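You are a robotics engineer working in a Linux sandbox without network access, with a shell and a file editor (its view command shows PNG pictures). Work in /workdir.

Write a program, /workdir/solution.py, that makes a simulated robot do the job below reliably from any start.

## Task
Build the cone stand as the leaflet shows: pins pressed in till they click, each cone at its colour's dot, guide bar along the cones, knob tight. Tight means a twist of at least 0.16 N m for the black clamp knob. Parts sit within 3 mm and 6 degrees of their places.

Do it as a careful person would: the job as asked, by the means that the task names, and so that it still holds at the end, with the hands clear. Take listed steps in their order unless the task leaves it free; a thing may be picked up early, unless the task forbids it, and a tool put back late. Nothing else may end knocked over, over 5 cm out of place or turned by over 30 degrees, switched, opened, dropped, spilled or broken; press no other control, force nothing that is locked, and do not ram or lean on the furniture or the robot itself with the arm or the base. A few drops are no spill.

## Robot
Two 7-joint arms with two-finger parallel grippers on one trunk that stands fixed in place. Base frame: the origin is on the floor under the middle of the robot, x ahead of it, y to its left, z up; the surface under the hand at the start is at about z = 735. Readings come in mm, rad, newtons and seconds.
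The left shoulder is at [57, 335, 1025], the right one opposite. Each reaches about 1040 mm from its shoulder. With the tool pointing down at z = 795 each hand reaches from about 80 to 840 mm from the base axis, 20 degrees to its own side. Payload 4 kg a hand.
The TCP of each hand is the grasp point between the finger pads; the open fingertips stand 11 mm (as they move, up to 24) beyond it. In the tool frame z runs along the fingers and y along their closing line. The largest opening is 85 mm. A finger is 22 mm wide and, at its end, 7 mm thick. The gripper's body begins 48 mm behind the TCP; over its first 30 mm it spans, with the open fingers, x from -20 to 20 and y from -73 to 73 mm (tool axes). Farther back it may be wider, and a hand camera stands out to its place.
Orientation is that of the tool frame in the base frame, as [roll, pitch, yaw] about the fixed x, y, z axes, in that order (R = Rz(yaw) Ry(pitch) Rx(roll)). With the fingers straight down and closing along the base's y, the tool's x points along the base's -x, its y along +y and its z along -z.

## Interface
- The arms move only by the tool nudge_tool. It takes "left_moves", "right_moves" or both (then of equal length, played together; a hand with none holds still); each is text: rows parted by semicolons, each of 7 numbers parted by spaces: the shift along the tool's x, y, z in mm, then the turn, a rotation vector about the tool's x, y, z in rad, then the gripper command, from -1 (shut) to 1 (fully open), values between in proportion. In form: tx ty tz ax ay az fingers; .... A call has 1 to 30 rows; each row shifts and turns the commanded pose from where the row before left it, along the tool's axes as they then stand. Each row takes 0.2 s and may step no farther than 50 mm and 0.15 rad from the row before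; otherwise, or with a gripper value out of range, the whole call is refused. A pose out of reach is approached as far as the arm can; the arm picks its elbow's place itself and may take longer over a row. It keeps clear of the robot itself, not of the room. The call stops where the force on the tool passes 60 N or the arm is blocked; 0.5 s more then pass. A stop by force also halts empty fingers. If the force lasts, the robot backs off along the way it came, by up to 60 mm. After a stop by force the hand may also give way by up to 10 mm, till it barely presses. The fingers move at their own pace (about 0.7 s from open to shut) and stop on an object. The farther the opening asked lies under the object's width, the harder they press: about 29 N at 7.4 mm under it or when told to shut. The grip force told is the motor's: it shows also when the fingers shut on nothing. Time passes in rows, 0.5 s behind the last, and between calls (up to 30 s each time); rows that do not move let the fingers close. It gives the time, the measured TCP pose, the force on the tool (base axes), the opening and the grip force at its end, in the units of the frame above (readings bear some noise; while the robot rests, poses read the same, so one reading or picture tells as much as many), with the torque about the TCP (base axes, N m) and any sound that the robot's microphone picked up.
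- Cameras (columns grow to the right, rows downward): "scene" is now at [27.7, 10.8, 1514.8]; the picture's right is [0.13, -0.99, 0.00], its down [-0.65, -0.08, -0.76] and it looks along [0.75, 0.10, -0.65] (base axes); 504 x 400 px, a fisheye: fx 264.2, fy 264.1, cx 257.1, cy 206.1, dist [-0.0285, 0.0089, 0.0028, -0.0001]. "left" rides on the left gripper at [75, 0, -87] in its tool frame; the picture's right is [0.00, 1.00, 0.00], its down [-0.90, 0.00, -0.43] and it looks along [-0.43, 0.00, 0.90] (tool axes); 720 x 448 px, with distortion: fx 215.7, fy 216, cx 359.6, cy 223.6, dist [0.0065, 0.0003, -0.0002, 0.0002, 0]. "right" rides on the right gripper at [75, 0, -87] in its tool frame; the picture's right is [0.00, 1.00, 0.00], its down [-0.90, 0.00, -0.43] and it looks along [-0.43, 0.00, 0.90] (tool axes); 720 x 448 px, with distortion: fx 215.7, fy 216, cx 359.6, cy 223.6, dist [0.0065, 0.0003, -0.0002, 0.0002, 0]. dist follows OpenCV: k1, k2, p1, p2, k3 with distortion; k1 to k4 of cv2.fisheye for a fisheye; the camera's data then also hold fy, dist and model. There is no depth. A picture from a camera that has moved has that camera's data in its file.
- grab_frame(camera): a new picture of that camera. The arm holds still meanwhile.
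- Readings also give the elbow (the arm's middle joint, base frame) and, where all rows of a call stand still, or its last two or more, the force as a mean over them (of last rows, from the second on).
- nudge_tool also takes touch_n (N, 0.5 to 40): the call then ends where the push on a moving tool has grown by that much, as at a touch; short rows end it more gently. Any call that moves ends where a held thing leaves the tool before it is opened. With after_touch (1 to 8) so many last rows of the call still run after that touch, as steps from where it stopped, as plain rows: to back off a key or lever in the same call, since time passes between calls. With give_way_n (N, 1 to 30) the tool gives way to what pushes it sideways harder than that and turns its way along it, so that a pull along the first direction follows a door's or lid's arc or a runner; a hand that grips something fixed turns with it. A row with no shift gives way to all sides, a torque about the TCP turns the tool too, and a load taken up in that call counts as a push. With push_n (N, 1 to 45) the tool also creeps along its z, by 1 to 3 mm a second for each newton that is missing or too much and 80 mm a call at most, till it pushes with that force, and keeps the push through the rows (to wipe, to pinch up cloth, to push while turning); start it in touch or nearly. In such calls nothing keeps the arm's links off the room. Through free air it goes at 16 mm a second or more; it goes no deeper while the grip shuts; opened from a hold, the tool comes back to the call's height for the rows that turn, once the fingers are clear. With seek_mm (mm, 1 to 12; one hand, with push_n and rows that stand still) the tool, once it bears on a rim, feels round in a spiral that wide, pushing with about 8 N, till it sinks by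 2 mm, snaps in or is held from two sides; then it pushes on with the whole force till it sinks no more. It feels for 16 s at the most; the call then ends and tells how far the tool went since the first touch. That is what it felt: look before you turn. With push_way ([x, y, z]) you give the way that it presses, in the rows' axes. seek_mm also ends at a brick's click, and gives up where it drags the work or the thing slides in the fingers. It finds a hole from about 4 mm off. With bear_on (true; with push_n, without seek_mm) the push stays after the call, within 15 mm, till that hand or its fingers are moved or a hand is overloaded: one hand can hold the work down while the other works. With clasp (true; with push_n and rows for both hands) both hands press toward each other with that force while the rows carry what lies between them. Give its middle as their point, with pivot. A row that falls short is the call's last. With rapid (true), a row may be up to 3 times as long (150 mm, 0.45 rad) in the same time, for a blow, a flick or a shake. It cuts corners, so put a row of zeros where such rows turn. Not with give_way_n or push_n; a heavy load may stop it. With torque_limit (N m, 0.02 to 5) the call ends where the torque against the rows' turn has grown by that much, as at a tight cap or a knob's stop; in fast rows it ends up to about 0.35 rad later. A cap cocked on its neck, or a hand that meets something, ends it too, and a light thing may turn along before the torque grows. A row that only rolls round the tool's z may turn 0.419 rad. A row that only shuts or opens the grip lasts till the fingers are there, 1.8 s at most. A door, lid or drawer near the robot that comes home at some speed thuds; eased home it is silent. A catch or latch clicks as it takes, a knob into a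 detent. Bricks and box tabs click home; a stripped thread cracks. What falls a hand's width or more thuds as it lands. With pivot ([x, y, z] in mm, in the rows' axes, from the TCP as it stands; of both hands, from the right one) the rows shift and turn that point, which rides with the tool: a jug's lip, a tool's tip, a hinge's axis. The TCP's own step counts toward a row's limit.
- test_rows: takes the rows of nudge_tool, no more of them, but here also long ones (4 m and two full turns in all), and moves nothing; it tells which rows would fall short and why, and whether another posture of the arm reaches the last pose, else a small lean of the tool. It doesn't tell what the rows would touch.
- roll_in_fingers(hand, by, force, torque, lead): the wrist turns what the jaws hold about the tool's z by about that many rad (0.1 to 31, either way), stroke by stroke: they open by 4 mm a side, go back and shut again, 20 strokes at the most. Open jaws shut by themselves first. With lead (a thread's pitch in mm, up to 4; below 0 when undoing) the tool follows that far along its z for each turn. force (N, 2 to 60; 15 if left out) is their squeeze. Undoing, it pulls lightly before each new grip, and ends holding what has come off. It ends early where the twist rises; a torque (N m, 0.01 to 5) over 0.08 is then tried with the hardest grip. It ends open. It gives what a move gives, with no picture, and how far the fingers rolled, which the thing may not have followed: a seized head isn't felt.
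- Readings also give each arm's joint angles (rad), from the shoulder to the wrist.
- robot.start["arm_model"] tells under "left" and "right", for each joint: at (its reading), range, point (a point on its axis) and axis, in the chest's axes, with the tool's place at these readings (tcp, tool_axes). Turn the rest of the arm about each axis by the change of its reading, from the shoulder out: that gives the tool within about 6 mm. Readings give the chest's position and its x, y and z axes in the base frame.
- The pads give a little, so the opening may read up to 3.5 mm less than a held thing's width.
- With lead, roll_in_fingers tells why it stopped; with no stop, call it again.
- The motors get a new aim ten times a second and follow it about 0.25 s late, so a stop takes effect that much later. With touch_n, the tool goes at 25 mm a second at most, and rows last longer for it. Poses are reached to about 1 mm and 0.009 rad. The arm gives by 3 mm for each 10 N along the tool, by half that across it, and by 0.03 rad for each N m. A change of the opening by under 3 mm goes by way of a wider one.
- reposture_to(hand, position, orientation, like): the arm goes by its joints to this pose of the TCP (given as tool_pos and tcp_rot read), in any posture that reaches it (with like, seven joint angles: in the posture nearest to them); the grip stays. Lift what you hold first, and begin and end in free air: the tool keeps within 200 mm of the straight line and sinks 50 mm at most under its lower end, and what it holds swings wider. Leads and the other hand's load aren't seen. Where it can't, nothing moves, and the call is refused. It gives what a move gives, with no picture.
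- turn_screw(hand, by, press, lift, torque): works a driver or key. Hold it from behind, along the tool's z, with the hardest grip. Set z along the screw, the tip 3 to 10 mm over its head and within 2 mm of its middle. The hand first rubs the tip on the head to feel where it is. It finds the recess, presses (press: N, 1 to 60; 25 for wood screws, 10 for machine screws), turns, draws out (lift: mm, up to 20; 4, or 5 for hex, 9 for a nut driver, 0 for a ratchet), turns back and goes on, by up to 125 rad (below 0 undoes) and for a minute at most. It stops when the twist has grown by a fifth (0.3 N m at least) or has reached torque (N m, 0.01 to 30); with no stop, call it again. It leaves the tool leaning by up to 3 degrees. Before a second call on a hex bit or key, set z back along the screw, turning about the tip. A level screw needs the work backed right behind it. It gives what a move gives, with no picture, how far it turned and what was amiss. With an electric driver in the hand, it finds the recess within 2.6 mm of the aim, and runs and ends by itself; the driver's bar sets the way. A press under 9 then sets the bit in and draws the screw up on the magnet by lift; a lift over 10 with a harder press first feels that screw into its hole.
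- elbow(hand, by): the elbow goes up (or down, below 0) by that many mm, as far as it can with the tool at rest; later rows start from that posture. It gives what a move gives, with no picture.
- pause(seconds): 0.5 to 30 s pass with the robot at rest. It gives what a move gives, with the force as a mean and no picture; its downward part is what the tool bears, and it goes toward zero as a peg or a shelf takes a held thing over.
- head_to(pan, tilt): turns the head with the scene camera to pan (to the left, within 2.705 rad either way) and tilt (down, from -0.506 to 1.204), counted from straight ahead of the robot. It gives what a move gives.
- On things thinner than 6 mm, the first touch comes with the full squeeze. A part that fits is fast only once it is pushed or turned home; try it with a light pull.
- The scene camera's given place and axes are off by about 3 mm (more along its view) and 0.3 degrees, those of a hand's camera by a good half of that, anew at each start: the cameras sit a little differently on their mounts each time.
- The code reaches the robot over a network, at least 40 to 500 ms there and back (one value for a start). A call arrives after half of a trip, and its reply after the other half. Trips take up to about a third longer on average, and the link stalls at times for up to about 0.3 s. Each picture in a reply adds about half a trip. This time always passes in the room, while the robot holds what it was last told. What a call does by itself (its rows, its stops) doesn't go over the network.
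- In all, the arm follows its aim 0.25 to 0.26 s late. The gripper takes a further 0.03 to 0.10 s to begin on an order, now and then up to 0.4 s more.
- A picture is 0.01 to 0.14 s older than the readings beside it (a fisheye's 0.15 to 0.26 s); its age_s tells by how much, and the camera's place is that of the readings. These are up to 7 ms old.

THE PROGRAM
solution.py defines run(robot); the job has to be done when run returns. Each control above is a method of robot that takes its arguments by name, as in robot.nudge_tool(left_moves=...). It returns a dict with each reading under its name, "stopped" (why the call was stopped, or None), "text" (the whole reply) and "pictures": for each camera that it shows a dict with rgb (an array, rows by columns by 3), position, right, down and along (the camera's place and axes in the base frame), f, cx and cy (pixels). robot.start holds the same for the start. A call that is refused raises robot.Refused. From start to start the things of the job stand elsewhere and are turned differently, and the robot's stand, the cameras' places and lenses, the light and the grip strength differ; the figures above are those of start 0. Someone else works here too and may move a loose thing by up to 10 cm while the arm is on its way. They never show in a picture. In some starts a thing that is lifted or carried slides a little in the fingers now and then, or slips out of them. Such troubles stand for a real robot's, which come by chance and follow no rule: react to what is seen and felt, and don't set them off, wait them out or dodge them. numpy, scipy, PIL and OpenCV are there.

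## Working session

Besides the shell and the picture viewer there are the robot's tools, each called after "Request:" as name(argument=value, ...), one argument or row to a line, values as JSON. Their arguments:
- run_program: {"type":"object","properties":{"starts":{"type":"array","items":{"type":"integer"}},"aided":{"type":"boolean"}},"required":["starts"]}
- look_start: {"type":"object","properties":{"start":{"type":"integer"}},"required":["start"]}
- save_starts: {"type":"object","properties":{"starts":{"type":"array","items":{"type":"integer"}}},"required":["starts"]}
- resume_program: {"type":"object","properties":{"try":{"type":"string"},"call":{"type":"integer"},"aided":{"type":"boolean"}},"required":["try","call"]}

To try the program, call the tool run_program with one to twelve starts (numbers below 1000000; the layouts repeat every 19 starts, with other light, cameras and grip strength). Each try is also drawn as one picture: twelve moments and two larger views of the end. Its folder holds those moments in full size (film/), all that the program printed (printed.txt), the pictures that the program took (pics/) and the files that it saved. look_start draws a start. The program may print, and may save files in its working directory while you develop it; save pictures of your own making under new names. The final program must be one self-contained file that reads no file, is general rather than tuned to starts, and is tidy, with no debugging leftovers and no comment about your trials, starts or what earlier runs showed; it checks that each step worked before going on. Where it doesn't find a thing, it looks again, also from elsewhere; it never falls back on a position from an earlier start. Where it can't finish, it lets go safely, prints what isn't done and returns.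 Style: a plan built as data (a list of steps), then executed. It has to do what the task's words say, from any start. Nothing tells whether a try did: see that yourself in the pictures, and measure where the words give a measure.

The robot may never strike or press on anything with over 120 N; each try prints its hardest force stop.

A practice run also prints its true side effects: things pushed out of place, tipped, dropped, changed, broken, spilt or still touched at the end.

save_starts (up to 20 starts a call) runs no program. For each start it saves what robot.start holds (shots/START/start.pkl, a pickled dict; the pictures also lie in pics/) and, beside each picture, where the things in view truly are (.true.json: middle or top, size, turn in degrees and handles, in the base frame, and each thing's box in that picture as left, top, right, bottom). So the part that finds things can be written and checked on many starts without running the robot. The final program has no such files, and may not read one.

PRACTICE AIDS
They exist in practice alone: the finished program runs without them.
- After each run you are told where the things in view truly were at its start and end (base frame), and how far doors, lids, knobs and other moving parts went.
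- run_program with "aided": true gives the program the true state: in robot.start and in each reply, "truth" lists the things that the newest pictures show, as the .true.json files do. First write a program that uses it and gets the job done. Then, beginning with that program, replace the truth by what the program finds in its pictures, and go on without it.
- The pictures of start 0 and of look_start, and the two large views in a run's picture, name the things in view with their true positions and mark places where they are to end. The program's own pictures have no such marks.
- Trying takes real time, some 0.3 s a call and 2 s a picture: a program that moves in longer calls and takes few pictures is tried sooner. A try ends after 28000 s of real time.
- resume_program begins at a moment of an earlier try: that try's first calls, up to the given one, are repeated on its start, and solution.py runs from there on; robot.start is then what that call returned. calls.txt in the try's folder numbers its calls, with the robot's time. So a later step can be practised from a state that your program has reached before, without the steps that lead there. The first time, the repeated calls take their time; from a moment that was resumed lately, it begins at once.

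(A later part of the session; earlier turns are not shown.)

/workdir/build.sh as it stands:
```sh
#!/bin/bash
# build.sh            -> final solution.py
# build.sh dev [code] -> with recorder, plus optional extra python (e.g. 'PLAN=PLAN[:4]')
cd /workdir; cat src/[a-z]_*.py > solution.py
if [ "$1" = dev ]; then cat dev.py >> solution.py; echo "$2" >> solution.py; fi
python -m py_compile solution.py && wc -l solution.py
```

```bash
cd /workdir; cat src/f_planner.py
```

```text
# ---------------------------------------------------------------- grasps and routes

PITCHES = (0, 12, -12, 24, -24, 36, -36, 48, -48, 60, -60, 75, -75, 90, -90, 110, -110, 130, -130)
ROUGH_GRIPS = list(product((0, 8, -8, 20, -20), (0, 0.5, 0.75)))    # slanted, or nearer to the part's foot
PLAY, TIGHT_PLAY = 14.0, 5.0    # the fingers open this much wider than a part
CRUISE = 130.0       # least height over the table at which a hand or its load crosses it
HOVER = 20.0         # a part stops this far over the rim that it is to enter
REGRASP_COST = 8.0


@dataclass
class Grasp:
    """A pose of the tool on a part, and the pose in free air from which it is approached."""
    arm: Arm
    pose: np.ndarray
    hover: np.ndarray
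    cost: float
    opening: float = FULL_OPENING


@dataclass
class Move:
    """How a part is taken up, and where it is put down for a new grip, if it needs one."""
    cost: float
    grasp: Grasp
    stage: np.ndarray


class Planner:
    """Chooses hands, grasps and routes that are in reach and clear of the things."""

    def __init__(self, scene, arms):
        self.scene, self.arms = scene, arms

    def berth(self, arm):
        """The spot over which a hand waits while the other works."""
        mat = self.scene.mat
        aside = max(arm.sign * mat.pose[1, 3] + 135, 0) if mat.known else 0
        return arm.shoulder[:2] + (max(300 - 0.45 * aside, 170), arm.sign * aside)

    def trespasses(self, arm, pose):
        """Whether the hand or the wrist would come too near to the waiting arm."""
        ends = apply(pose, [0 * Z, -HAND * Z])[:, :2]
        return any(norm(ends - self.berth(other), axis=1).min() < 230 for other in self.arms if other is not arm)

    def tool_on(self, kind, pose, spin, pitch=0, roll=0):
        """The tool's pose on a part, the fingertips just clear of the floor; None if they miss it."""
        tip = fingertip(kind.width)
        tool = (pose @ shift(z=kind.hold) @ turn(Z * spin) @ turn(Y * (pitch * DEG + np.pi))
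                @ turn(X * roll * DEG) @ shift(z=kind.depth - tip))
        if tool[2, 2] > 0.1 or abs(tool[2, 1]) > 0.36:
            return None
        tips = apply(tool, corners(22, kind.width, tip) + corners(22, kind.width + 14, tip)
                     + corners(22, kind.width + PLAY + 16, fingertip(kind.width + PLAY)))
        tool = shift(z=max((self.scene.floor(tips) + 1.8 - tips[:, 2]).max(), 0)) @ tool
        x, y, z = apply(inv(tool) @ pose, Z * kind.hold)
        return tool @ shift(y=y) if z < tip - 2 and abs(x) < 9 else None

    def rated(self, thing, tool, lift, arms):
        """The grasp for each arm that can bring the tool there from above."""
        way = unit(Z - tool[:3, 1] * tool[2, 1])
        hover = shift(*way * lift) @ tool
        grasps = []
        for arm in arms:
            postures = [arm.posture(tool), arm.posture(hover)]
            if any(joints is None or abs(joints[4]) > 1.4 for joints in postures) or self.trespasses(arm, hover):
                continue
            strain = max(arm.span(hover) - 700, 0) / 8 + 4 * max(abs(postures[0][6]) - 2.4, 0)
            above = arm.posture(shift(z=max(TABLE_Z + CRUISE + 40 - hover[2, 3], 30)) @ hover)
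            strain += 20 * (above is not None and abs(above[4] - postures[0][4]) > 1.4)    # the wrist flips over
            strain += 15 * sum(alike(hover, barred, 25, 20 * DEG) for barred in arm.barred)
            grasps.append(Grasp(arm, tool, hover, strain + 0.1 * abs(postures[0][6])))
        if not grasps:
            return []
        opening = thing.kind.width + PLAY
        cost = self.crowding(thing, tool, way * lift, opening)
        if cost > 8:
            tight = thing.kind.width + TIGHT_PLAY
            cost, opening = min((cost, opening), (self.crowding(thing, tool, way * lift, tight) + 6, tight))
        cost += 5 * angle_between(tool[:3, 2], -Z) ** 2
        return [replace(grasp, cost=grasp.cost + cost, opening=opening) for grasp in grasps if cost < np.inf]

    def crowding(self, thing, tool, way, opening):
        """A cost for how near the hand comes to other things as it rises that way; endless if it hits one."""
        hand = apply(tool, gripper_points(round(opening)))
        if not self.scene.in_bounds(hand) or hand[norm(hand - tool[:3, 3], axis=1) > 70, 2].min() < TABLE_Z + 12:
            return np.inf
        gap = 14.0
        for rise in np.arange(0, norm(way), 15):
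            gap = min(gap, self.scene.gap(hand + unit(way) * rise, [thing]))
            if gap < 0.5:
                return np.inf
        return (14 - gap) ** 2 / 10

    def options(self, thing, pose, lift, grips=((0, 0),)):
        """The best grasp of a thing in that pose, for each arm and pitch that has one."""
        best = {}
        if self.scene.covering(thing, pose):
            return best
        pose = levelled(thing.kind, pose)
        for pitch, spin, (roll, lower) in product(PITCHES, thing.kind.spins(), grips):
            tool = self.tool_on(thing.kind, pose @ shift(z=-lower * thing.kind.hold), spin, pitch, roll)
            for grasp in self.rated(thing, tool, lift, self.arms) if tool is not None else ():
                grasp.cost += abs(pitch) / 30 + abs(roll) / 2 + 6 * lower
                if grasp.cost < best.setdefault((grasp.arm, pitch), grasp).cost:
                    best[grasp.arm, pitch] = grasp
        return best

    def stages(self, thing, tilts=()):
        """Poses in which a thing can be put down on the mat: as it rests, or with one of these tilts."""
        poses = [shift(*spot[:2]) @ pose for spot in self.scene.free_spots(thing, 4)
                 for degrees in thing.kind.rests + tilts if degrees < 180
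                 for pose in resting(thing.kind, degrees, spot[2], 45 * DEG)]
        return [pose for pose in poses if self.scene.gap(apply(pose, thing.shape.points), [thing]) > 10]

    def first_move(self, thing, goal):
        """The cheapest way to bring a thing to the goal or, with no goal, out of the way."""
        starts = self.options(thing, thing.pose, approach(thing))
        ends = {} if goal is None else self.options(thing, goal, thing.kind.entry + HOVER)
        moves = [link(starts, ends)]
        if thing.name == "knob" and tilt(thing.pose) > 10 * DEG:
            moves[0].cost += 10 * REGRASP_COST    # so short a part is gripped crookedly unless it stands
        if moves[0].cost < min(cheapest(starts), REGRASP_COST) + cheapest(ends) + REGRASP_COST:
            return moves[0]
        if cheapest(starts) > REGRASP_COST and not thing.socketed:
            starts = self.options(thing, thing.pose, approach(thing), ROUGH_GRIPS)
        stages = [pose for pose in self.stages(thing) if goal is not None or apart(pose, thing.pose)[0] > 160]
        options = [self.options(thing, pose, 30) for pose in stages]
        onward = [0 if goal is None else REGRASP_COST + link(there, ends).cost for there in options]
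        links = np.array([[REGRASP_COST + link(a, b).cost for b in options] for a in options])
        for _ in range(2):
            onward = [min(rest, *(row + onward)) for rest, row in zip(onward, links)]
        for pose, there, rest in zip(stages, options, onward):
            moves.append(link(starts, there, pose))
            moves[-1].cost += rest
        return min(moves, key=attrgetter("cost"))

    def next_to_move(self, spare, goal):
        """The handiest of the spare parts and the goal, or else a thing that is in their way and None."""
        spare = sorted(spare, key=lambda thing: norm(thing.middle - goal[:3, 3]))
        costs = {}
        for thing in spare:
            costs[thing] = self.first_move(thing, goal).cost
            if costs[thing] < REGRASP_COST / 2:
                break
        if min(costs.values()) < np.inf:
            return min(costs, key=costs.get), goal
        places = np.vstack([apply(pose, spare[0].shape.points) for pose in [goal] + [t.pose for t in spare]])
        gaps = {other: other.distance(places).min() for other in self.scene.others() if other.loose}
        for other in sorted(gaps, key=lambda other: gaps[other] + 100 * (other in spare)):
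            if gaps[other] < 100 and not other.socketed and self.first_move(other, None).grasp:
                return other, None
        raise Trouble(f"no {spare[0].name} can be reached")

    def from_above(self, thing, poses):
        """The best grasp along a part's axis, in any of these poses."""
        tools = [self.tool_on(thing.kind, pose, spin) for pose in poses for spin in thing.kind.spins()]
        grasps = [grasp for tool in tools if tool is not None
                  for grasp in self.rated(thing, tool, approach(thing), self.arms)]
        if not grasps:
            raise Trouble(f"the {thing.name} can't be reached from above")
        return min(grasps, key=attrgetter("cost"))

    def resting_place(self, arm):
        """Where the hand can best lay down what it holds. A rod held by its end is laid aslant."""
        for tilts in ((), (65,), (50,)):
            choices = [(self.delivery(arm, pose, 30), pose) for pose in self.stages(arm.held, tilts)]
            choices = [(grasp.cost + 10 * tilt(pose), pose) for grasp, pose in choices if grasp]
            if choices:
                return min(choices, key=itemgetter(0))[1]
        raise Trouble(f"there is no room to lay the {arm.held.name} down")

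    def delivery(self, arm, goal, lift):
        """The best pose of the hand that puts its part, as it is held, at the goal."""
        thing = arm.held
        goal = levelled(thing.kind, goal)
        grasps = [grasp for spin in thing.kind.spins()
                  for grasp in self.rated(thing, goal @ turn(Z * spin) @ inv(arm.grip), lift, [arm])]
        return min(grasps, key=lambda grasp: grasp.cost + min(apart(arm.aim, grasp.pose)[1] * 3, 0.7), default=None)

    def slack(self, arm, stops):
        """By how much the hand keeps more room than it needs on its way through these poses."""
        postures = [arm.posture(stop) for stop in stops]
        if any(joints is None for joints in postures[1:]):
            return -np.inf
        body, ignored = arm.body(), [arm.held]
        ends = [(stop[:2, 3], self.scene.gap(apply(stop, body), ignored) - 3) for stop in (stops[0], stops[-1])]
        least = np.inf
        for (a, start), (b, end) in pairwise(zip(stops, postures)):
            distance, angle = apart(a, b)
            for share in np.linspace(0, 1, int(distance / 20 + angle / 0.15) + 3)[1:]:
                straight = shift(*(b - a)[:3, 3] * share) @ a
                pose = straight if start is None else arm.pose_at(start + share * (end - start))
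                points = apply(pose, body)
                if apart(pose, straight)[0] > 120 or not self.scene.in_bounds(points + (5, 5, 0)):
                    return -np.inf
                wanted = min(18, *(gap + 0.15 * norm(pose[:2, 3] - place) for place, gap in ends))
                least = min(least, self.scene.gap(points, ignored) - wanted)
        return least

    def turning_places(self, arm, spot, poses):
        """Poses high over a spot with the wrist rolled as in the given ones; there it has room to roll."""
        there = arm.posture(arm.within_reach(shift(*spot, TABLE_Z + 320) @ turn(Z * np.pi) @ DOWN))
        return [arm.pose_at([*there[:6], joints[6]]) for joints in map(arm.posture, poses) if joints is not None]

    def route(self, arm, goal):
        """Poses through which the hand gets to the goal: up, across and down, by a detour if need be."""
        routes, detours = [], (None, self.berth(arm), arm.shoulder[:2] + (400, 0))
        nearby = alike(shift(z=(goal - arm.aim)[2, 3]) @ arm.aim, goal, 45, 25 * DEG)
        for spot, height in product(detours, [0] * nearby + list(CRUISE + np.arange(0, 180, 25))):
            first, last = raised(arm, arm.aim, height), raised(arm, goal, height)
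            bends = [first, last] if spot is None else [first, *self.turning_places(arm, spot, [first, last]), last]
            stops = [arm.aim]
            for stop in [first] + [pose for a, b in pairwise(bends) for pose in (*between(arm, a, b, height), b)]:
                if not alike(stop, stops[-1], 4, DEG) and not alike(stop, goal, 4, DEG):
                    stops.append(stop)
            routes.append((self.slack(arm, stops + [goal]), stops[1:] + [goal]))
            if routes[-1][0] >= 0:
                break
        slack, stops = max(routes, key=itemgetter(0))
        if slack < -6:
            raise Trouble(f"the {arm.side} hand has no free way")
        return stops

    def vantage(self, arm, spot, height, yaw):
        """A free pose that looks down on a spot, turned near to that yaw without a long roll of the wrist."""
        roll, spot = arm.reading("joint angles")[6], np.maximum(spot[:2], self.scene.bounds() + 120)
        for lift in (0, 50, 100, 150):
            choices = []
            for change in np.arange(-180, 180, 15) * DEG:
                pose = arm.within_reach(shift(*spot, TABLE_Z + height + lift) @ turn(Z * (yaw + change)) @ DOWN)
                joints, points = arm.posture(pose), apply(pose, arm.body())
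                if joints is not None and self.scene.in_bounds(points) and self.scene.gap(points, [arm.held]) > 22:
                    choices.append((abs(change) + 0.7 * (abs(joints[6] - roll) > 4), pose))
            if choices:
                return min(choices, key=itemgetter(0))[1]
        raise Trouble(f"the {arm.side} hand can't get a view from there")


def cheapest(options):
    return min((grasp.cost for grasp in options.values()), default=np.inf)


def link(starts, ends, stage=None):
    """The cheapest grip that suits both ends of a move."""
    moves = [Move(grasp.cost + ends[key].cost, grasp, stage) for key, grasp in starts.items() if key in ends]
    return min(moves, key=attrgetter("cost"), default=Move(np.inf, None, None))


def lacking(arm, pose, height):
    """How far the hand or its load hangs below that height over the table."""
    return max(TABLE_Z + height - apply(pose, arm.body())[:, 2].min(), 0)


def swung_up(arm, joints, height):
    """The pose of these joint angles, lifted by the shoulder till nothing hangs below that height."""
    while lacking(arm, arm.pose_at(joints), height) and joints[1] > -1:
        joints[1] -= 0.02
    return arm.pose_at(joints)


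def raised(arm, pose, height):
    """The pose lifted to that height: straight up if the arm can."""
    above, joints = arm.within_reach(shift(z=lacking(arm, pose, height)) @ pose), arm.posture(pose)
    return above if joints is None or arm.posture(above) is not None else swung_up(arm, joints, height)


def between(arm, first, last, height):
    """Poses that part a long move of the joints into short ones, none below that height."""
    start, end = arm.posture(first), arm.posture(last)
    if start is None or end is None:
        return []
    count = int(abs(end - start)[:6].max() / 0.8)
    return [swung_up(arm, joints, height) for joints in np.linspace(start, end, count + 2)[1:-1]]


def levelled(kind, pose):
    """The same look of a round part, with its x axis level."""
    if kind.sides:
        return pose
    axis = pose[:3, 2] if tilt(pose) > DEG else X
    return kind.spun_like(pose, turn(Z * np.arctan2(axis[0], -axis[1])) @ turn(X * tilt(pose)))


def approach(thing):
    """From how far above its grasp the hand looks at a thing and comes down on it."""
    grip_z = apply(thing.pose, Z * thing.kind.hold)[2]
    return apply(thing.pose, thing.shape.points)[:, 2].max() - grip_z + thing.kind.depth + 22
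```

```bash
cd /workdir; cat src/g_fitter.py
```

```text
# ---------------------------------------------------------------- the work

PECKS = sorted(product(range(-3, 4), range(-1, 2)), key=norm)[:15]    # along and across the fingers
SHORT_TOUR = ((-40, 370, 0), (100, 380, 0), (90, 110, 0), (-40, 130, 0))    # from the mat's middle, and a yaw
LONG_TOUR = ((-40, 130, 90), (90, 110, 90), (100, 380, 90), (130, 500, 0), (-10, 500, 0), (-40, 370, 90))
THREE_SIDES = np.array([0, 90, 180]) * DEG
PRESS = 22.0          # on a pin, to make it click
KNOB_TWIST = 0.23     # N m; the task's 0.16 with room for the wrist sensor's noise
ATTEMPTS = 6


class Fitter:
    """Carries out the steps of the plan. A step that goes wrong raises Trouble."""

    def __init__(self, robot):
        self.robot = robot
        self.arms = [Arm(robot, side) for side in ("right", "left")]
        self.scene = Scene()
        self.planner = Planner(self.scene, self.arms)
        self.dots = {}

    # ---- moving

    def carrier(self):
        return next((arm for arm in self.arms if arm.held), None)

    def move(self, arm, goal):
        if not alike(arm.aim, goal, 0.6, 0.3 * DEG):
            for stop in self.planner.route(arm, goal):
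                arm.jump(stop)

    def park(self, arm):
        self.move(arm, self.planner.vantage(arm, self.planner.berth(arm), 300, np.pi))

    def travel(self, arm, goal):
        """Bring one hand to a pose, with the other out of its way."""
        for other in self.arms:
            if other is not arm:
                self.park(other)
        arm.errand = goal
        self.move(arm, goal)

    def descend(self, grasp, farther=0.0):
        """Go from the hover down to the grasp, or till a touch; gives how far the hand stayed above it."""
        arm, way = grasp.arm, (grasp.pose - grasp.hover)[:3, 3]
        self.travel(arm, grasp.hover)
        arm.retreat = grasp.hover
        arm.slide((grasp.pose - arm.aim)[:3, 3] + farther * unit(way))
        return (arm.pose - grasp.pose)[2, 3]

    def lower(self, grasp, peck):
        """Lower the held part from its hover, a little aside; gives how high over its seat it stayed."""
        arm, across = grasp.arm, unit(grasp.pose[:3, 1] * (1, 1, 0))
        aside = arm.held.kind.catch * (peck[0] * np.cross(Z, across) + peck[1] * across)
        arm.back_off()
        arm.retreat = grasp.hover
        x, y, z = (grasp.pose - arm.aim)[:3, 3]
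        if not arm.slide(aside + (x, y, 0), Z * (z - 12 - arm.doubt)):
            raise Trouble(f"the {arm.held.name} met nothing")
        return ((arm.pose - grasp.pose) @ arm.grip)[2, 3]

    def feel_in(self, grasp):
        """Lower the held part to its seat. If it meets a rim, lift it and try beside that spot."""
        arm, kind, heights = grasp.arm, grasp.arm.held.kind, {}

        def inside(height):
            rim = min(max(heights.values()), kind.entry + arm.doubt + 3)
            return height + arm.doubt < kind.caught or rim - height > kind.entry - kind.caught

        def enters(peck):
            height = self.lower(grasp, peck)
            heights.setdefault(peck, height)
            return arm.thread_took() if kind.threaded else inside(height)

        if arm.doubt >= MOST_DOUBT:
            raise Trouble(f"the {arm.held.name} lies badly in the fingers")
        self.travel(arm, grasp.hover)
        for peck in PECKS:
            if enters(peck) or inside(min(heights.values())) and enters(min(heights, key=heights.get)):
                return
        raise Trouble(f"the {arm.held.name} didn't go in")

    # ---- looking

    def look(self, arm):
        """Take a picture, and notice loose things that are no longer where they were."""
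        view, scene = arm.look(), self.scene
        for thing in scene.others(*(hand.held for hand in self.arms)):
            if thing.loose and not thing.socketed and scene.missing_in(view, thing):
                thing.known = False
                scene.find(thing, Search([view], thing.middle - 150, thing.middle + 150), CERTAIN)
        return view

    def lookers(self):
        """The arms that may go looking: a part is not carried aside for the other hand's sake."""
        return [self.carrier()] if self.carrier() else self.arms

    def looker(self, spot):
        return min(self.lookers(), key=lambda arm: norm(arm.shoulder - spot))

    def view_from(self, arm, spot, height, yaw=0.0):
        self.travel(arm, self.planner.vantage(arm, spot, height, yaw))
        if not arm.held:
            arm.spread(FULL_OPENING)
        return arm.look()

    def tour(self, arm, stops):
        """Views of one half of the mat and what lies around it."""
        return [self.view_from(arm, self.scene.mat.pose[:2, 3] + (x, arm.sign * y), 265, arm.sign * yaw * DEG)
                for x, y, yaw in stops]

    def find_base(self):
        """Find the base and the mat from high up."""
        views = [View(self.robot.start["pictures"][arm.side], arm.camera, FULL_OPENING) for arm in self.arms]
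        for x in (430, 330, 520):
            views += [self.view_from(self.arms[0], (x, y), 310) for y in (80, -150)]
            search = Search(views, *TABLE_AREA, 3)
            if self.scene.find(self.scene.base, search, CERTAIN) and self.scene.find(self.scene.mat, search):
                return
        raise Trouble("the base on its mat is not to be seen")

    def survey(self):
        """Calibrate the hand cameras on the base, read its dots and find the parts."""
        scene, base, views = self.scene, self.scene.base, []
        for arm in self.arms:
            own = self.tour(arm, SHORT_TOUR)
            own += [self.view_from(arm, base.middle + arm.sign * 20 * Y, 170, yaw) for yaw in arm.sign * THREE_SIDES]
            pose, score = scene.judge(base, base.pose, own[-1:])
            if score < CERTAIN:
                self.find_base()
                raise Trouble("the base has moved")
            scene.note(base, calibrate(arm.camera, base.shape, pose, own[2:], ()), own)
            views += own
        self.dots = scene.dot_places(views)
        search = Search(views, *TABLE_AREA, 3)
        for thing in scene.things:
            found = thing.known or scene.find(thing, search, CERTAIN if thing.loose else SEEN)
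            if not found and thing.name in STOCK:
                self.locate(thing)
        for thing in scene.things:
            if thing.loose and not thing.known:
                self.locate(thing)

    def locate(self, thing):
        """Look for a thing around its last place, then all over the table; says whether it was found."""
        views = []
        if thing.pose is not None:
            centre, reach = thing.middle, 200 + thing.shape.radius
            views += [self.view_from(self.looker(centre), centre[:2] + offset, 220)
                      for offset in ((-50, -70), (50, 0), (-50, 70))]
            if self.close_in(thing, Search(views, centre - reach, centre + reach), (SEEN + CERTAIN) / 2):
                return True
        views += [view for arm in self.lookers() for view in self.tour(arm, LONG_TOUR)]
        return self.close_in(thing, Search(views, *TABLE_AREA), SEEN)

    def close_in(self, thing, search, least):
        """Find a thing in a search's views, or else by a close look at its likeliest places."""
        if self.scene.find(thing, search, CERTAIN if thing.loose else least):
            return True
        return thing.loose and any(self.examine(thing, apply(pose, thing.shape.middle), least)
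                                   for pose, _ in self.scene.candidates(thing, search)[:3])

    def examine(self, thing, spot, least=SEEN):
        """Look for a thing at a spot, slantwise from three sides; says whether it is there."""
        arm, height, views = self.looker(spot), spot[2] - TABLE_Z + 48 + min(thing.shape.radius, 60), []
        for yaw in arm.sign * THREE_SIDES:
            with suppress(Trouble):
                views.append(self.view_from(arm, spot - 35 * turn(Z * yaw)[:3, 0], height, yaw))
        return bool(views) and self.scene.find(thing, Search(views, spot - 110, spot + 110), least)

    def sight(self, thing):
        """Says whether a loose thing's pose is known, or could be found. The knob's tilt needs a close look."""
        if (thing.known or self.locate(thing)) and thing.name == "knob":
            thing.known = self.examine(thing, thing.middle)
        return thing.known

    def inspect(self, arm, thing):
        """Look at a loose thing from close by; gives how far from the expected pose it is."""
        middle, axis, view = thing.middle, thing.pose[:3, 2], self.look(arm)
        if not thing.known or not self.scene.confirm(thing, view):
            raise Trouble(f"the {thing.name} is not where it was")
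        return max(norm(thing.middle - middle), 15 * norm(thing.pose[:3, 2] - axis))

    def check_base(self, view):
        if not self.scene.confirm_base(view):
            raise Trouble("the base is not where it was")

    def check_seated(self, arm, thing, seat):
        """See that a part sits in its place, from other sides too if the first look leaves doubt."""
        views = [arm.look()]
        for yaw in (0, arm.sign * np.pi / 2, None):
            self.check_base(views[-1])
            if self.scene.confirm_seated(thing, seat, views):
                return
            if yaw is not None:
                views.append(self.view_from(arm, thing.middle, thing.middle[2] - TABLE_Z + 110, yaw))
        raise Trouble(f"the {thing.name} doesn't sit in its place")

    # ---- handling

    def pick(self, thing, goal):
        """Take a thing up; gives where to put it for a new grip, or None if it can go to the goal."""
        moved = np.inf
        for _ in range(4):
            move = self.planner.first_move(thing, goal)
            grasp = move.grasp
            if grasp is None:
                thing.known = False
                raise Trouble(f"the {thing.name} can't be gripped as it seems to lie")
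            grasp.arm.spread(grasp.opening)
            self.travel(grasp.arm, grasp.hover)
            if moved < 5:
                break
            moved = self.inspect(grasp.arm, thing)
        arm = grasp.arm
        if self.descend(grasp) > 3:
            raise Trouble(f"the fingers met something over the {thing.name}")
        if norm(arm.reading("force")) > TOUCH / 2:
            arm.slide(2 * Z)
        if self.inspect(arm, thing) > 5:
            raise Trouble(f"the {thing.name} has moved")
        arm.take(thing)
        arm.retreat = shift(z=(grasp.hover - arm.aim)[2, 3]) @ arm.aim
        arm.back_off()
        return move.stage

    def bring(self, arm, target, lift):
        """Hold the part over the place that target() gives, seeing how it lies in the fingers."""
        for look in range(5):
            grasp = self.planner.delivery(arm, target(), lift)
            if grasp is None:
                raise Trouble(f"the {arm.held.name} can't be put there as it is held")
            if look and alike(arm.aim, grasp.hover, 3, 3 * DEG):
                break
            self.travel(arm, grasp.hover)
            view = self.look(arm)
            arm.check_grip(view)
            self.check_base(view)
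        return grasp

    def put_down(self, arm, stage):
        thing = arm.held
        grasp = self.bring(arm, lambda: stage, 30)
        self.descend(grasp, farther=40)
        arm.release(grasp.opening)
        thing.pose = self.scene.settled(thing, thing.pose)
        self.rise_over(arm, thing)
        self.inspect(arm, thing)

    def rise_over(self, arm, thing):
        above = arm.within_reach(shift(z=approach(thing)) @ arm.aim)
        arm.back_off()
        if above[2, 3] > arm.aim[2, 3] + 5:
            self.move(arm, above)

    def fetch(self, name, goal):
        """Take up a part of that name with a grip that can put it at the goal."""
        scene = self.scene
        for _ in range(5):
            spare = [thing for thing in scene.named(name) if thing.loose and self.sight(thing)]
            if not spare:
                raise Trouble(f"no {name} is to be seen")
            stage = self.pick(*self.planner.next_to_move(spare, goal))
            if stage is None:
                return
            self.put_down(self.carrier(), stage)
        raise Trouble(f"no {name} could be gripped well")

    # ---- the steps

    def install(self, name, place, height):
        """Put a part on the base: at that place along it or that colour's dot, its foot at that height."""
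        scene, seat = self.scene, shift(self.dots.get(place, place), 0, height)
        if not scene.base.known and not self.locate(scene.base):
            raise Trouble("the base is not to be seen")
        if not self.carrier():
            self.fetch(name, scene.target(seat))
        arm = self.carrier()
        thing, arm.sounds = arm.held, ""
        thing.sockets.append(scene.target(seat))
        grasp = self.bring(arm, lambda: scene.target(seat), thing.kind.entry + HOVER)
        self.feel_in(grasp)
        if name == "pin":
            arm.slide(-30 * Z, step=2, touch=PRESS)
            arm.ease_off()
            if not arm.heard_click():
                raise Trouble("the pin didn't click")
        arm.release(grasp.opening)
        if name == "pin":
            thing.pose, thing.seat = scene.target(seat), seat
            arm.back_off()
        else:
            self.rise_over(arm, thing)
            self.check_seated(arm, thing, seat)

    def tighten(self, name, height):
        """Screw the knob down till it takes the twist."""
        knob = self.scene.named(name)[0]
        if knob.loose:
            self.install(name, 0, height + knob.kind.entry)
        grasp = self.planner.from_above(knob, [knob.pose])
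        arm = grasp.arm
        arm.spread(grasp.opening)
        if self.descend(grasp) > 4:
            raise Trouble("the fingers met something over the knob")
        tight = arm.screw(KNOB_TWIST)
        arm.back_off()
        self.check_seated(arm, knob, shift(z=height) if tight else knob.seat)
        if not tight:
            raise Trouble("the knob is not tight")

    def straighten(self, name):
        """Tightening turns the bar within the play of its joints: guide it back between the fingers."""
        bar = self.scene.named(name)[0]
        for _ in range(4):
            nominal = self.scene.base.pose @ bar.seat
            grasp = self.planner.from_above(bar, [nominal @ shift(x) for x in (-100, 100)])
            arm = grasp.arm
            view = self.view_from(arm, nominal[:3, 3], nominal[2, 3] - TABLE_Z + 80)
            self.check_base(view)
            twist, offset = self.scene.bar_error(bar, view)
            if abs(twist) < 1.5 * DEG and offset < 2:
                return
            arm.spread(70)
            if self.descend(grasp) > 4:
                raise Trouble("the fingers met something over the bar")
            for opening in (50, 38, 29, bar.kind.width + 1.5, 50):
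                arm.spread(opening)
            arm.back_off()
        raise Trouble("the bar doesn't stay along the cones")

    # ---- when something goes wrong

    def recover(self, let_go):
        """Bring the hands into free air, and lay down a part that is held badly or, with let_go, any."""
        for arm in self.arms:
            arm.barred.append(arm.errand)
            with suppress(Trouble):
                arm.back_off()
            if arm.held and (let_go or arm.doubt >= MOST_DOUBT):
                with suppress(Trouble):
                    self.put_down(arm, self.planner.resting_place(arm))

    def attempt(self, step):
        """Do a step, again if it goes wrong; says whether it is done."""
        for attempt in range(1, ATTEMPTS + 1):
            try:
                step.action(self, *step.arguments)
                return True
            except (Trouble, ValueError) as trouble:
                print(f"{step.title}: {trouble}")
                self.recover(let_go=attempt % 2 == 0)
        return False

    def withdraw(self):
        for arm in self.arms:
            with suppress(Trouble):
                self.park(arm)


# ---------------------------------------------------------------- the plan


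@dataclass
class Step:
    title: str
    action: callable
    arguments: tuple = ()


ENDS_FIRST = sorted(PIN_PLACES, key=lambda x: (x < 0, -abs(x)))
PLAN = [
    Step("find the base", Fitter.find_base),
    Step("find the parts", Fitter.survey),
    *[Step(f"{name} at {x:+} mm", Fitter.install, (name, x, height))
      for name, height in (("pin", 6), ("pad", 20), ("insert", 32)) for x in ENDS_FIRST],
    *[Step(f"{colour} cone at its dot", Fitter.install, (f"{colour} cone", colour, 32)) for colour in HUES],
    Step("black mast into the base", Fitter.install, ("lower mast", 0, 7)),
    Step("silver mast into the black one", Fitter.install, ("upper mast", 0, 102)),
    Step("guide bar onto the mast", Fitter.install, ("bar", 0, 190)),
    Step("knob onto the stud", Fitter.install, ("knob", 0, 208)),
    Step("knob tight", Fitter.tighten, ("knob", 202)),
    Step("guide bar along the cones", Fitter.straighten, ("bar",)),
]


def run(robot):
    fitter = Fitter(robot)
    undone = list(dropwhile(fitter.attempt, PLAN))
    fitter.withdraw()
    print("Not done: " + "; ".join(step.title for step in undone) if undone else "The cone stand is built.")
```

```bash
cd /workdir; cat dev.py; cat rp.py; cat lw.py; cat ed.py; ls runs | tail -20
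```

```text
# ======== dev recorder
import time, resource, pickle, traceback, builtins
np.set_printoptions(precision=1, suppress=True, linewidth=220)
LOG = open('log.txt', 'w'); REC = open('rec.pkl', 'wb'); T0 = time.time(); DEV = dict(n=0, truth=[], f=None, clock=0)
def log(*a): builtins.print(*a, file=LOG, flush=True)
def print(*a): log('!!', *a); builtins.print(*a)
def truthname(n):
    for k in ('pad', 'insert', 'lower mast', 'upper mast', 'bar', 'knob', 'pin', 'base'):
        if k in n: return k
    return n.split()[0] + ' cone'
def terr(t):
    c = [x for x in DEV['truth'] if truthname(x['name']) == t.name]
    if t.pose is None: return '-'
    s = f"{t.middle} t{tilt(t.pose)/DEG:.1f}" + (f" h{heading(t.pose)/DEG:.1f}" if t.kind.sides else '')
    if not c: return s
    x = min(c, key=lambda x: norm(x['centre'] - t.middle)); return s + f" ERR {t.middle-x['centre']} t{x['tilt']}" + (f" h{x['yaw']}" if t.kind.sides else '')
def state():
    f = DEV['f']
    return dict(things=[(t.pose, t.known, t.socketed, t.seat, [v.n for v in t.views]) for t in f.scene.things], dots=f.dots,
                arms=[dict(aim=a.aim, opening=a.opening, grip=a.grip, retreat=a.retreat, held=f.scene.things.index(a.held) if a.held else None, offset=a.camera.offset, error=a.camera.error, width=a.reading('width')) for a in f.arms])
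class Spy:
    def __init__(s, r): s.r = r; s.start = r.start; s.Refused = r.Refused
    def __getattr__(s, name):
        def f(**k):
            try: r = getattr(s.r, name)(**k)
            except s.r.Refused as e: log('   REFUSED', name, k, e); raise
            DEV['n'] += 1
            if name == 'grab_frame':
                DEV['truth'] = r.get('truth', []); h = k['camera']
                pickle.dump(dict(n=DEV['n'], hand=h, cam={a: b for a, b in r['pictures'][h].items() if a != 'rgb'}, truth=DEV['truth'], **state()), REC); REC.flush()
                log(f"   {DEV['n']} look {h}"); return r
            if name == 'pause': return r
            h = k.get('hand') or ('left' if 'left_moves' in k else 'right')
            what = name[:6]
            if name == 'nudge_tool':
                R = np.array([x.split() for x in k[h + '_moves'].split(';')], float); what = f"rows{len(R)} {R[:,:3].sum(0)} g{(R[-1,6]+1)*42.5:.0f} " + ' '.join(f'{a}={b}' for a, b in k.items() if 'moves' not in a and a != 'push_way')
            if name == 'reposture_to': what += f" e{np.array(r[h+'_tool_pos'])-k['position']} dj{abs(np.array(r[h+'_joint angles'])-k.get('like',0)).max():.2f} j7={r[h+'_joint angles'][6]:.1f}"
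            extra = [l[:150] for l in r['text'].split('\n') if not l.startswith(('clock', 'left_', 'right_', 'right joints', 'left joints', 'chest', 'head', 'stopped', 'truth'))]
            log(f"   {DEV['n']} +{r['clock']-DEV['clock']:.1f} {h[0]} {what} @{np.array(r[h+'_tool_pos'])} F{np.array(r[h+'_force'])} w{r[h+'_width']}/{r[h+'_grasp_force']}", (r['stopped'] or '')[:60], *extra); DEV['clock'] = r['clock']
            return r
        return f
def spy(owner, name, text):
    old = getattr(owner, name) if owner else globals()[name]
    def f(*a, **k):
        r = old(*a, **k); t = text(r, *a)
        if t: log(' ', name, t)
        return r
    setattr(owner, name, f) if owner else globals().__setitem__(name, f)
spy(View, '__init__', lambda r, v, *a: setattr(v, 'n', DEV['n']))
spy(Fitter, '__init__', lambda r, f, *a: DEV.update(f=f))
spy(Scene, 'find', lambda r, s, t, *a: f"{t.name} {r} {terr(t)} {s.score(t, t.pose, t.views) if r else 0:.2f}")
spy(Scene, 'confirm', lambda r, s, t, v: f"{t.name} {r} {terr(t)} {s.score(t, t.pose, [v]):.2f}")
spy(Scene, 'confirm_base', lambda r, s, v: f"{r} {terr(s.base)} {s.score(s.base, s.base.pose, [v]):.2f}" + (f" top {terr(s.mast_top())} sway {(s.target(np.eye(4))-s.base.pose)[:2,3]}" if s.mast_top() else ''))
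spy(Scene, 'confirm_seated', lambda r, s, t, seat, v: f"{t.name} {r} {terr(t)} {match(t.shape, t.pose, v, s.others(t)):.2f} off {(t.pose-s.base.pose@seat)[:3,3]}")
spy(Scene, 'bar_error', lambda r, s, t, v: f"{r[0]/DEG:.1f} {r[1]:.1f} {terr(t)}")
spy(None, 'held_pose', lambda r, t, v: f"{t.name} d{(inv(v.tool)@(r-t.pose)@[0,0,t.kind.hold,1])[:3]} {apart(r,t.pose)[1]/DEG:.1f} {match(t.shape, t.pose, [v]):.2f}>{match(t.shape, r, [v]):.2f} {terr(Thing(t.name, r))}")
spy(Fitter, 'lower', lambda r, f, g, p: f"{p} h{r:.1f} miss {((g.arm.pose-g.pose)@g.arm.grip)[:2,3]}")
spy(None, 'calibrate', lambda r, c, *a: f"{terr(Thing('base', r))} {c.error[:3,3]}")
spy(Planner, 'first_move', lambda r, p, t, *a: f"{t.name} {t.middle} {r.cost:.1f}" + (f" {r.grasp.arm.side} z{r.grasp.pose[:3,2]*10} x{r.grasp.pose[:3,0]*10}" if r.grasp else '') + (f" stage {r.stage[:3,3]} {r.stage[:3,2]}" if r.stage is not None else ''))
_attempt = Fitter.attempt
def attempt(f, step):
    log('==', step.title, 'call', DEV['n'], 'clock', DEV['clock'], 'real', round(time.time() - T0)); pickle.dump(dict(n=DEV['n'], step=step.title, **state()), REC)
    return time.time() - T0 < DEV.get('limit', 4000) and _attempt(f, step)
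Fitter.attempt = attempt
_run = run
def run(robot):
    try: _run(Spy(robot))
    except Exception: log(traceback.format_exc()); builtins.print(traceback.format_exc()[-600:])
    print('clock', DEV['clock'], 'real', round(time.time() - T0), 'cpu', round(time.process_time()), 'MB', resource.getrusage(0).ru_maxrss // 1024)

def mini(f, name, height): Fitter.install(f, name, 'red', height)
MINI = PLAN[:2] + [Step(n, mini, (n, h)) for n, h in (('pin', 6), ('pad', 20), ('insert', 32), ('red cone', 32))] + PLAN[-6:]
def probe(f):
    knob = f.scene.named('knob')[0]; g = f.planner.from_above(knob, [knob.pose]); a = g.arm; a.spread(g.opening); f.descend(g); a.spread(0)
    for i in range(22):
        a.sounds = ''; a.rows([[0, 0, 0, 0, 0, 0.03]] + [[0] * 6] * 4); t = a.reading('wrist_torque')[2]; a.look()
        log('PROBE', i, round(heading(a.pose) / DEG, 1), t, a.sounds, [(truthname(x['name']), x['yaw']) for x in DEV['truth'] if truthname(x['name']) in ('knob', 'bar', 'upper mast', 'base')])
        if abs(t) > 0.6 or a.sounds: break
    a.spread(45); a.back_off()
def only(cond, step): return Step(step.title, lambda f, *a: cond(f) and step.action(f, *a), step.arguments)
spy(Arm, 'load', lambda r, a: f"{r:.2f}")
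spy(Arm, 'thread_took', lambda r, a: f"{r}")
def drill(names):
    """Practice of the recovery: let each of these parts go once, soon after it is lifted."""
    rng = np.random.default_rng(int(time.time() * 1000) % 100000); old = Fitter.pick; done = set()
    def pick(f, thing, goal):
        stage = old(f, thing, goal)
        if any(n in thing.name for n in names) and thing not in done and stage is None:
            done.add(thing); arm = f.carrier(); height, share = [(0, 0), (130, 0), (130, .25), (130, .6)][rng.integers(4)]
            with suppress(Trouble): f.move(arm, arm.within_reach(shift(*(goal - arm.aim)[:2, 3] * share + rng.normal(0, 3, 2)) @ raised(arm, arm.aim, height)) @ turn(rng.normal(0, .04, 3)))
            log('DRILL', thing.name, height, share); arm.spread(thing.kind.width + 12); arm.spread(0); arm.arrived(arm.aim, None)
        return stage
    Fitter.pick = pick
    _next = Planner.next_to_move
    Planner.next_to_move = lambda p, spare, goal: _next(p, [t for t in spare if t in done] or spare, goal)
    _att = Fitter.attempt
    Fitter.attempt = lambda f, step: _att(f, step) or step.title.startswith('pin')
# replay helper: load a run's looks with the state at that time
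import pickle,glob,json,sys,time
exec(''.join(open(f).read() for f in sorted(glob.glob('/workdir/src/[a-z]_*.py'))))
np.set_printoptions(precision=1,suppress=True,linewidth=200)
class Run:
    def __init__(s,d):
        s.d=d=d if d.startswith('runs') else 'runs/'+d; s.recs=[]; f=open(d+'/rec.pkl','rb')
        while True:
            try: s.recs.append(pickle.load(f))
            except Exception: break
        s.looks={r['n']:r for r in s.recs if 'hand' in r}
        files=sorted(x for x in glob.glob(d+'/pics/*.png') if '/000_' not in x)
        s.files=dict(zip(sorted(s.looks),files)); s.cache={}
    def rgb(s,n): return cv2.imread(s.files[n])[...,::-1]
    def view(s,n,err=None):
        r=s.looks[n]; i=('right','left').index(r['hand']); a=r['arms'][i]
        c=Camera.__new__(Camera); c.offset=a['offset']; c.error=s.recs[-1]['arms'][i]['error']
        if n not in s.cache: s.cache[n]=View(dict(r['cam'],rgb=s.rgb(n)),c,min(a['width'],85)); s.cache[n].n=n
        return s.cache[n]
    def state(s,n,step=False):
        r=s.looks[n] if not step else [x for x in s.recs if 'step' in x and x['n']==n][0]; sc=Scene()
        for t,(p,k,st,seat,vs) in zip(sc.things,r['things']): t.pose,t.known,t.socketed,t.seat=p,k,st,seat; t.vn=[v for v in vs if v in s.files]
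        a=r['arms'][('right','left').index(r.get('hand','right'))]; held=None
        if a['held'] is not None and not step: held=sc.things[a['held']]; held.pose=s.view(n).tool@a['grip']
        return sc,held
def overlay(v,items,box=None,scale=4,pad=25):
    cols=[(0,255,0),(255,0,255),(0,255,255),(255,128,0)]
    P=[v.project(v.outline(sh,p)[0]) for sh,p in items]
    if box is None:
        A=np.vstack([v.project(apply(p,sh.points)) for sh,p in items]); box=(*np.maximum(A.min(0)-pad,0).astype(int),*np.minimum(A.max(0)+pad,(720,448)).astype(int))
    x0,y0,x1,y1=box; im=cv2.resize(v.rgb[y0:y1,x0:x1,::-1],None,fx=scale,fy=scale,interpolation=cv2.INTER_CUBIC)
    for px,c in zip(P,cols):
        for p in px: cv2.circle(im,tuple(np.rint((p-(x0,y0)+.5)*scale-.5).astype(int).tolist()),1,c,-1)
    return im
def grid(ims,cols,out='tmp/o.png'):
    h=max(i.shape[0] for i in ims); w=max(i.shape[1] for i in ims); rows=-(-len(ims)//cols); G=np.zeros((rows*h,cols*w,3),np.uint8)
    for k,i in enumerate(ims): G[k//cols*h:k//cols*h+i.shape[0],k%cols*w:k%cols*w+i.shape[1]]=i
    cv2.imwrite(out,G)
def planner(R,sc):
    class Rb: pass
    r=Rb(); r.start={f'{h}_{k}':v for h in('left','right') for k,v in(('tool_pos',[400,200 if h=='left' else -200,1050]),('tcp_rot',[np.pi,0,np.pi]),('joint angles',[0]*7))}
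    r.start['pictures']={h:json.load(open(f'{R.d}/pics/000_{h}.json')) for h in('left','right')}
    return Planner(sc,[Arm(r,h) for h in('right','left')])
def why(P,arm,goal):
    _s=Planner.slack
    def slack(p,arm,stops): r=_s(p,arm,stops); print('     ',round(r,1),[(s[:3,3].round().tolist(),arm.posture(s) is not None) for s in stops[1:-1]]); return r
    Planner.slack=slack; print('from',arm.aim[:3,3],arm.posture(arm.aim),'to',goal[:3,3],arm.posture(goal))
    try: P.route(arm,goal)
    except Trouble as e: print(e)
    Planner.slack=_s
def show(specs,cols=2,scale=1,box=None,pad=60):
    ims=[]
    for d,n,name in specs:
        R=Run(d); n=min(R.looks,key=lambda k:abs(k-n)); v=R.view(n); sc,held=R.state(n)
        ts=[held] if held else [t for t in sc.named(name) if t.seat is None and not t.socketed and t.pose is not None]
        b=box
        if box=='c': c=v.project(ts[0].middle[None])[0].astype(int); c=np.clip(c,pad,(720-pad,448-pad)); b=(*(c-pad),*(c+pad))
        im=overlay(v,[(t.shape,t.pose) for t in ts],b or (0,0,720,448),scale); cv2.putText(im,f'{d[-2:]}:{n}',(3,14),0,.5,(0,0,255),1); ims.append(im)
    grid(ims,cols)
import sys,re,glob
for d in sorted(glob.glob('runs/'+sys.argv[1])):
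    out=[]
    for l in open(d+'/log.txt'):
        l=re.sub(' +',' ',l.strip())
        if l.startswith('=='): out.append('\n  ='+l[3:14]+':')
        elif l.startswith('DRILL'): out.append(l[:1]+l[l.rindex(' ',0,l.rindex(' ')):])
        elif l.startswith('!!'): out.append('!'+l.split(':')[-1][:34].replace(' the',''))
        elif l.startswith('lower'): out.append(re.search(r' (h\S+)',l)[1])
        elif l.startswith('find') and 'True' in l and len(out)>2: m=re.search(r'find (.*) True (\[.*?\]) (t\d+)',l); out.append(f"F{m[1][:5]}{[round(float(x)) for x in m[2][1:-1].split()]}{m[3]}/{l[-3:]}".replace(' ',''))
        elif l.startswith('first_move'): fm=l
        elif 'rows2' in l and ' g0 ' in l and not out[-1].startswith('D'): m=re.search(r'\] (\S+) (\w)\w+ z\[(.*?)\]',fm); out.append(f"G({m[1]},{m[2]},z{m[3].split()[-1]}{',s' if 'stage' in fm else ''})")
        elif l.startswith('held_pose'): out.append('H'+re.search(r'\] (\S+ \S+)',l)[1].replace(' ',':').replace('0.','.'))
    print(d,' '.join(out[2:]))
def sub(f,a,b):
    import glob
    f=glob.glob(f'/workdir/src/{f}*')[0]; s=open(f).read(); assert a in s,(f,a); open(f,'w').write(s.replace(a,b))
def between(f,a,b,new):
    import glob
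    f=glob.glob(f'/workdir/src/{f}*')[0]; s=open(f).read(); i=s.index(a); j=s.index(b,i+1) if b else len(s); open(f,'w').write(s[:i]+new+s[j:])
016_start74
016_start75
016_start76
016_start81
017_start100
017_start50
017_start69
017_start70
017_start74
017_start75
017_start79
017_start90
018_start20
018_start22
018_start24
018_start26
018_start31
018_start35
018_start38
018_start51
```

```bash
cd /workdir; ./build.sh; python - '018*' < lw.py
```

```text
1896 solution.py
runs/018_start20 
  =pin at +55 : G(0.1,r,z-10.) D 0 0 ! pin slipped out of right  Fpin[411,-62,747]t90/.74 G(40.9,l,z-9.9,s) H.0:.43>.43 G(9.4,r,z-7.4) H.0:.48>.48 h6.4 
  =black mast : G(0.1,r,z-10.) D 130 0 ! lower mast slipped out of Flower[466,-404,804]t0/.38 ! lower mast is not where it wa Flower[463,-405,804]t0/.37 G(0.2,r,z-10.) H.0:.38>.38 ! lower mast met nothing H.0:.39>.39 h-1.4 
  =silver mast: G(0.3,r,z-10.) D 130 0.6 ! upper mast slipped out of ! no upper mast is to be seen Fupper[388,-340,750]t90/.56 G(0.5,l,z-9.6,s) H.0:.60>.60 ! no upper mast is to be seen ! no upper mast is to be seen ! no upper mast is to be seen ! no upper mast is to be seen ! silver mast into black one; g !!! clock 2984.1 real 5734 cpu 1391
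runs/018_start22 
  =pin at +55 : G(0.0,l,z-10.) D 0 0 ! pin slipped out of left h Fpin[425,68,747]t90/.50 ! bar can't be gripped as it se Fpin[425,68,747]t90/.54 ! fingers met something over th ! pin is not where it was Fpin[424,65,747]t90/.44 ! fingers met something over th ! fingers met something over th 
  =black mast : G(0.1,r,z-10.) D 130 0.25 ! lower mast slipped out of ! no lower mast is to be seen ! no lower mast is to be seen ! no lower mast is to be seen ! no lower mast is to be seen ! no lower mast is to be seen ! black mast into base; silver  !!! clock 2751.6 real 4928 cpu 1154
runs/018_start24 
  =pin at +55 : G(0.0,r,z-10.) D 130 0 ! pin slipped out of right  Fpin[178,74,747]t90/.58 G(46.7,l,z-9.9,s) ! fingers didn't get hold of th ! pin is not where it was Fpin[169,203,741]t90/.60 ! no pin can be reached ! no pin can be reached ! no pin can be reached 
  =black mast : G(1.3,r,z-9.8) D 130 0.6 ! lower mast slipped out of Flower[183,-240,786]t27/.56 ! lower mast is not where it wa Flower[540,-2,750]t90/.41 G(0.0,l,z-10.,s) ! yellow cone slipped out of th ! no lower mast is to be seen ! no lower mast is to be seen ! no lower mast is to be seen ! black mast into base; silver  !!! clock 1953.8 real 4356 cpu 936 
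runs/018_start26 
  =pin at +55 : G(0.0,r,z-10.) D 130 0.25 ! pin slipped out of right  G(0.0,r,z-10.) D 130 0.25 ! pin slipped out of right  Fpin[382,58,768]t95/.69 Fpin[484,675,741]t90/.41 ! pin has moved G(14.1,l,z-9.7) ! fingers didn't get hold of th ! pin is not where it was Fpin[400,105,747]t90/.68 ! pin has moved 
  =black mast : G(0.1,r,z-10.) D 130 0 ! lower mast slipped out of Flower[366,-252,804]t0/.71 G(0.2,r,z-10.) H.0:.59>.59 h0.6 
  =silver mast: G(0.1,l,z-10.) D 0 0 ! upper mast slipped out of Fupper[367,-140,765]t98/.67 G(26.7,l,z-6.3) H.0:.51>.51 h0.0 
  =guide bar o: G(1.5,r,z-10.) H.0:.74>.74 h-0.2 
  =knob onto t: Fknob[306,-389,750]t0/.73 ! knob is not where it was Fknob[306,-389,751]t4/.75 Fknob[306,-389,750]t0/.69 G(1.4,r,z-9.8) D 130 0.6 ! knob slipped out of right Fknob[425,-83,750]t180/.79 Fknob[425,-83,750]t180/.66 ! right hand has no free way Fknob[425,-83,750]t180/.67 G(34.4,r,z-6.4,s) ! knob can't be putre as it H.0:.63>.63 Fknob[596,280,756]t90/.70 G(20.5,l,z-9.7,s) ! it found no wayre; nothing mo H.0:.66>.66 h-0.1 G(20.5,l,z-9.7,s) !!! The cone stand is built. !!! clock 2132.3 real 4073 cpu 902 
runs/018_start31 
  =pin at +55 : G(0.0,r,z-10.) D 130 0 ! pin slipped out of right  Fpin[440,-34,764]t125/.78 G(34.1,l,z-7.9,s) H.0:.34>.34 ! pin is not where it was Fpin[506,298,747]t90/.62 G(9.5,l,z-7.4) H.0:.49>.49 h13.3 h13.3 h13.4 h13.5 h13.0 h13.0 h12.7 h11.8 h10.9 h10.1 ! pin didn't click H.0:.07>.07 h-2.4 ! pin didn't click Fpin[604,-99,767]t90/.55 G(14.1,r,z-9.7) H.0:.10>.10 h7.0 
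  =black mast : G(0.1,r,z-10.) D 130 0.25 ! lower mast slipped out of Flower[502,-237,750]t90/.57 G(26.4,r,z-9.7,s) H.0:.64>.64 G(9.5,r,z-7.4) ! lower mast slipped out of Flower[383,-120,750]t90/.69 G(9.5,l,z-7.4) H3.3:.41>.79 H.0:.80>.80 h0.8 
  =silver mast: G(0.1,r,z-10.) D 130 0.25 ! upper mast slipped out of ! no upper mast is to be seen ! no upper mast is to be seen ! no upper mast is to be seen ! no upper mast is to be seen ! no upper mast is to be seen ! silver mast into black one; g !!! clock 3125.5 real 6157 cpu 1569
runs/018_start35 
  =pin at +55 : G(0.0,r,z-10.) D 130 0.6 ! pin slipped out of right  Fpin[541,-47,767]t90/.52 G(13.9,r,z-9.7) H.0:.26>.26 h7.0 
  =black mast : G(0.1,r,z-10.) D 130 0.6 ! lower mast slipped out of Flower[532,-114,772]t85/.42 ! lower mast is not where it wa ! no lower mast is to be seen ! no lower mast is to be seen ! no lower mast is to be seen ! no lower mast is to be seen ! black mast into base; silver  !!! clock 2719.9 real 5269 cpu 1249
runs/018_start38 
  =pin at +55 : G(0.1,r,z-10.) D 0 0 ! pin slipped out of right  Fpin[460,-84,786]t0/.58 G(0.1,r,z-10.) H.0:.50>.50 h7.5 
  =black mast : G(0.1,r,z-10.) D 130 0.6 ! lower mast slipped out of Flower[626,-226,770]t90/.57 ! lower mast is not where it wa Flower[626,-226,770]t90/.57 G(28.2,r,z-9.4,s) H6.0:.33>.76 H.0:.74>.74 G(9.5,r,z-7.4) ! right hand has no free way ! it found no wayre; nothing mo H.0:.76>.76 G(11.2,r,z-8.6) ! it found no wayre; nothing mo ! it found no wayre; nothing mo H.0:.60>.60 ! black mast into base; silver  !!! clock 468.9 real 1193 cpu 230 M
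runs/018_start51 
  =pin at +55 : G(0.0,r,z-10.) D 130 0 ! pin slipped out of right  Fpin[310,166,786]t0/.53 G(0.0,l,z-10.) H.0:.52>.52 h8.4 
  =black mast : G(0.1,r,z-10.) D 130 0.25 ! lower mast slipped out of Flower[367,-143,750]t90/.59 G(27.5,r,z-7.4) H.0:.79>.79 h0.3 
  =silver mast: G(0.1,l,z-10.) D 0 0 ! upper mast slipped out of ! no upper mast is to be seen ! no upper mast is to be seen ! no upper mast is to be seen Fupper[341,-35,759]t106/.54 G(15.6,r,z-8.5) H.0:.31>.31 h13.4 h13.4 h13.5 h13.7 h13.3 h13.4 h13.4 h13.7 h13.5 h13.2 h13.6 h13.3 h13.2 h13.5 h13.7 ! upper mast didn't go in H.0:.33>.33 h13.3 h13.4 h13.6 h13.1 h13.5 h13.2 h13.3 h13.8 h13.5 h13.2 h13.7 h13.4 h13.4 h13.4 h13.7 ! upper mast didn't go in H.0:.37>.37 ! silver mast into black one; g !!! clock 2344.5 real 4825 cpu 1138
```

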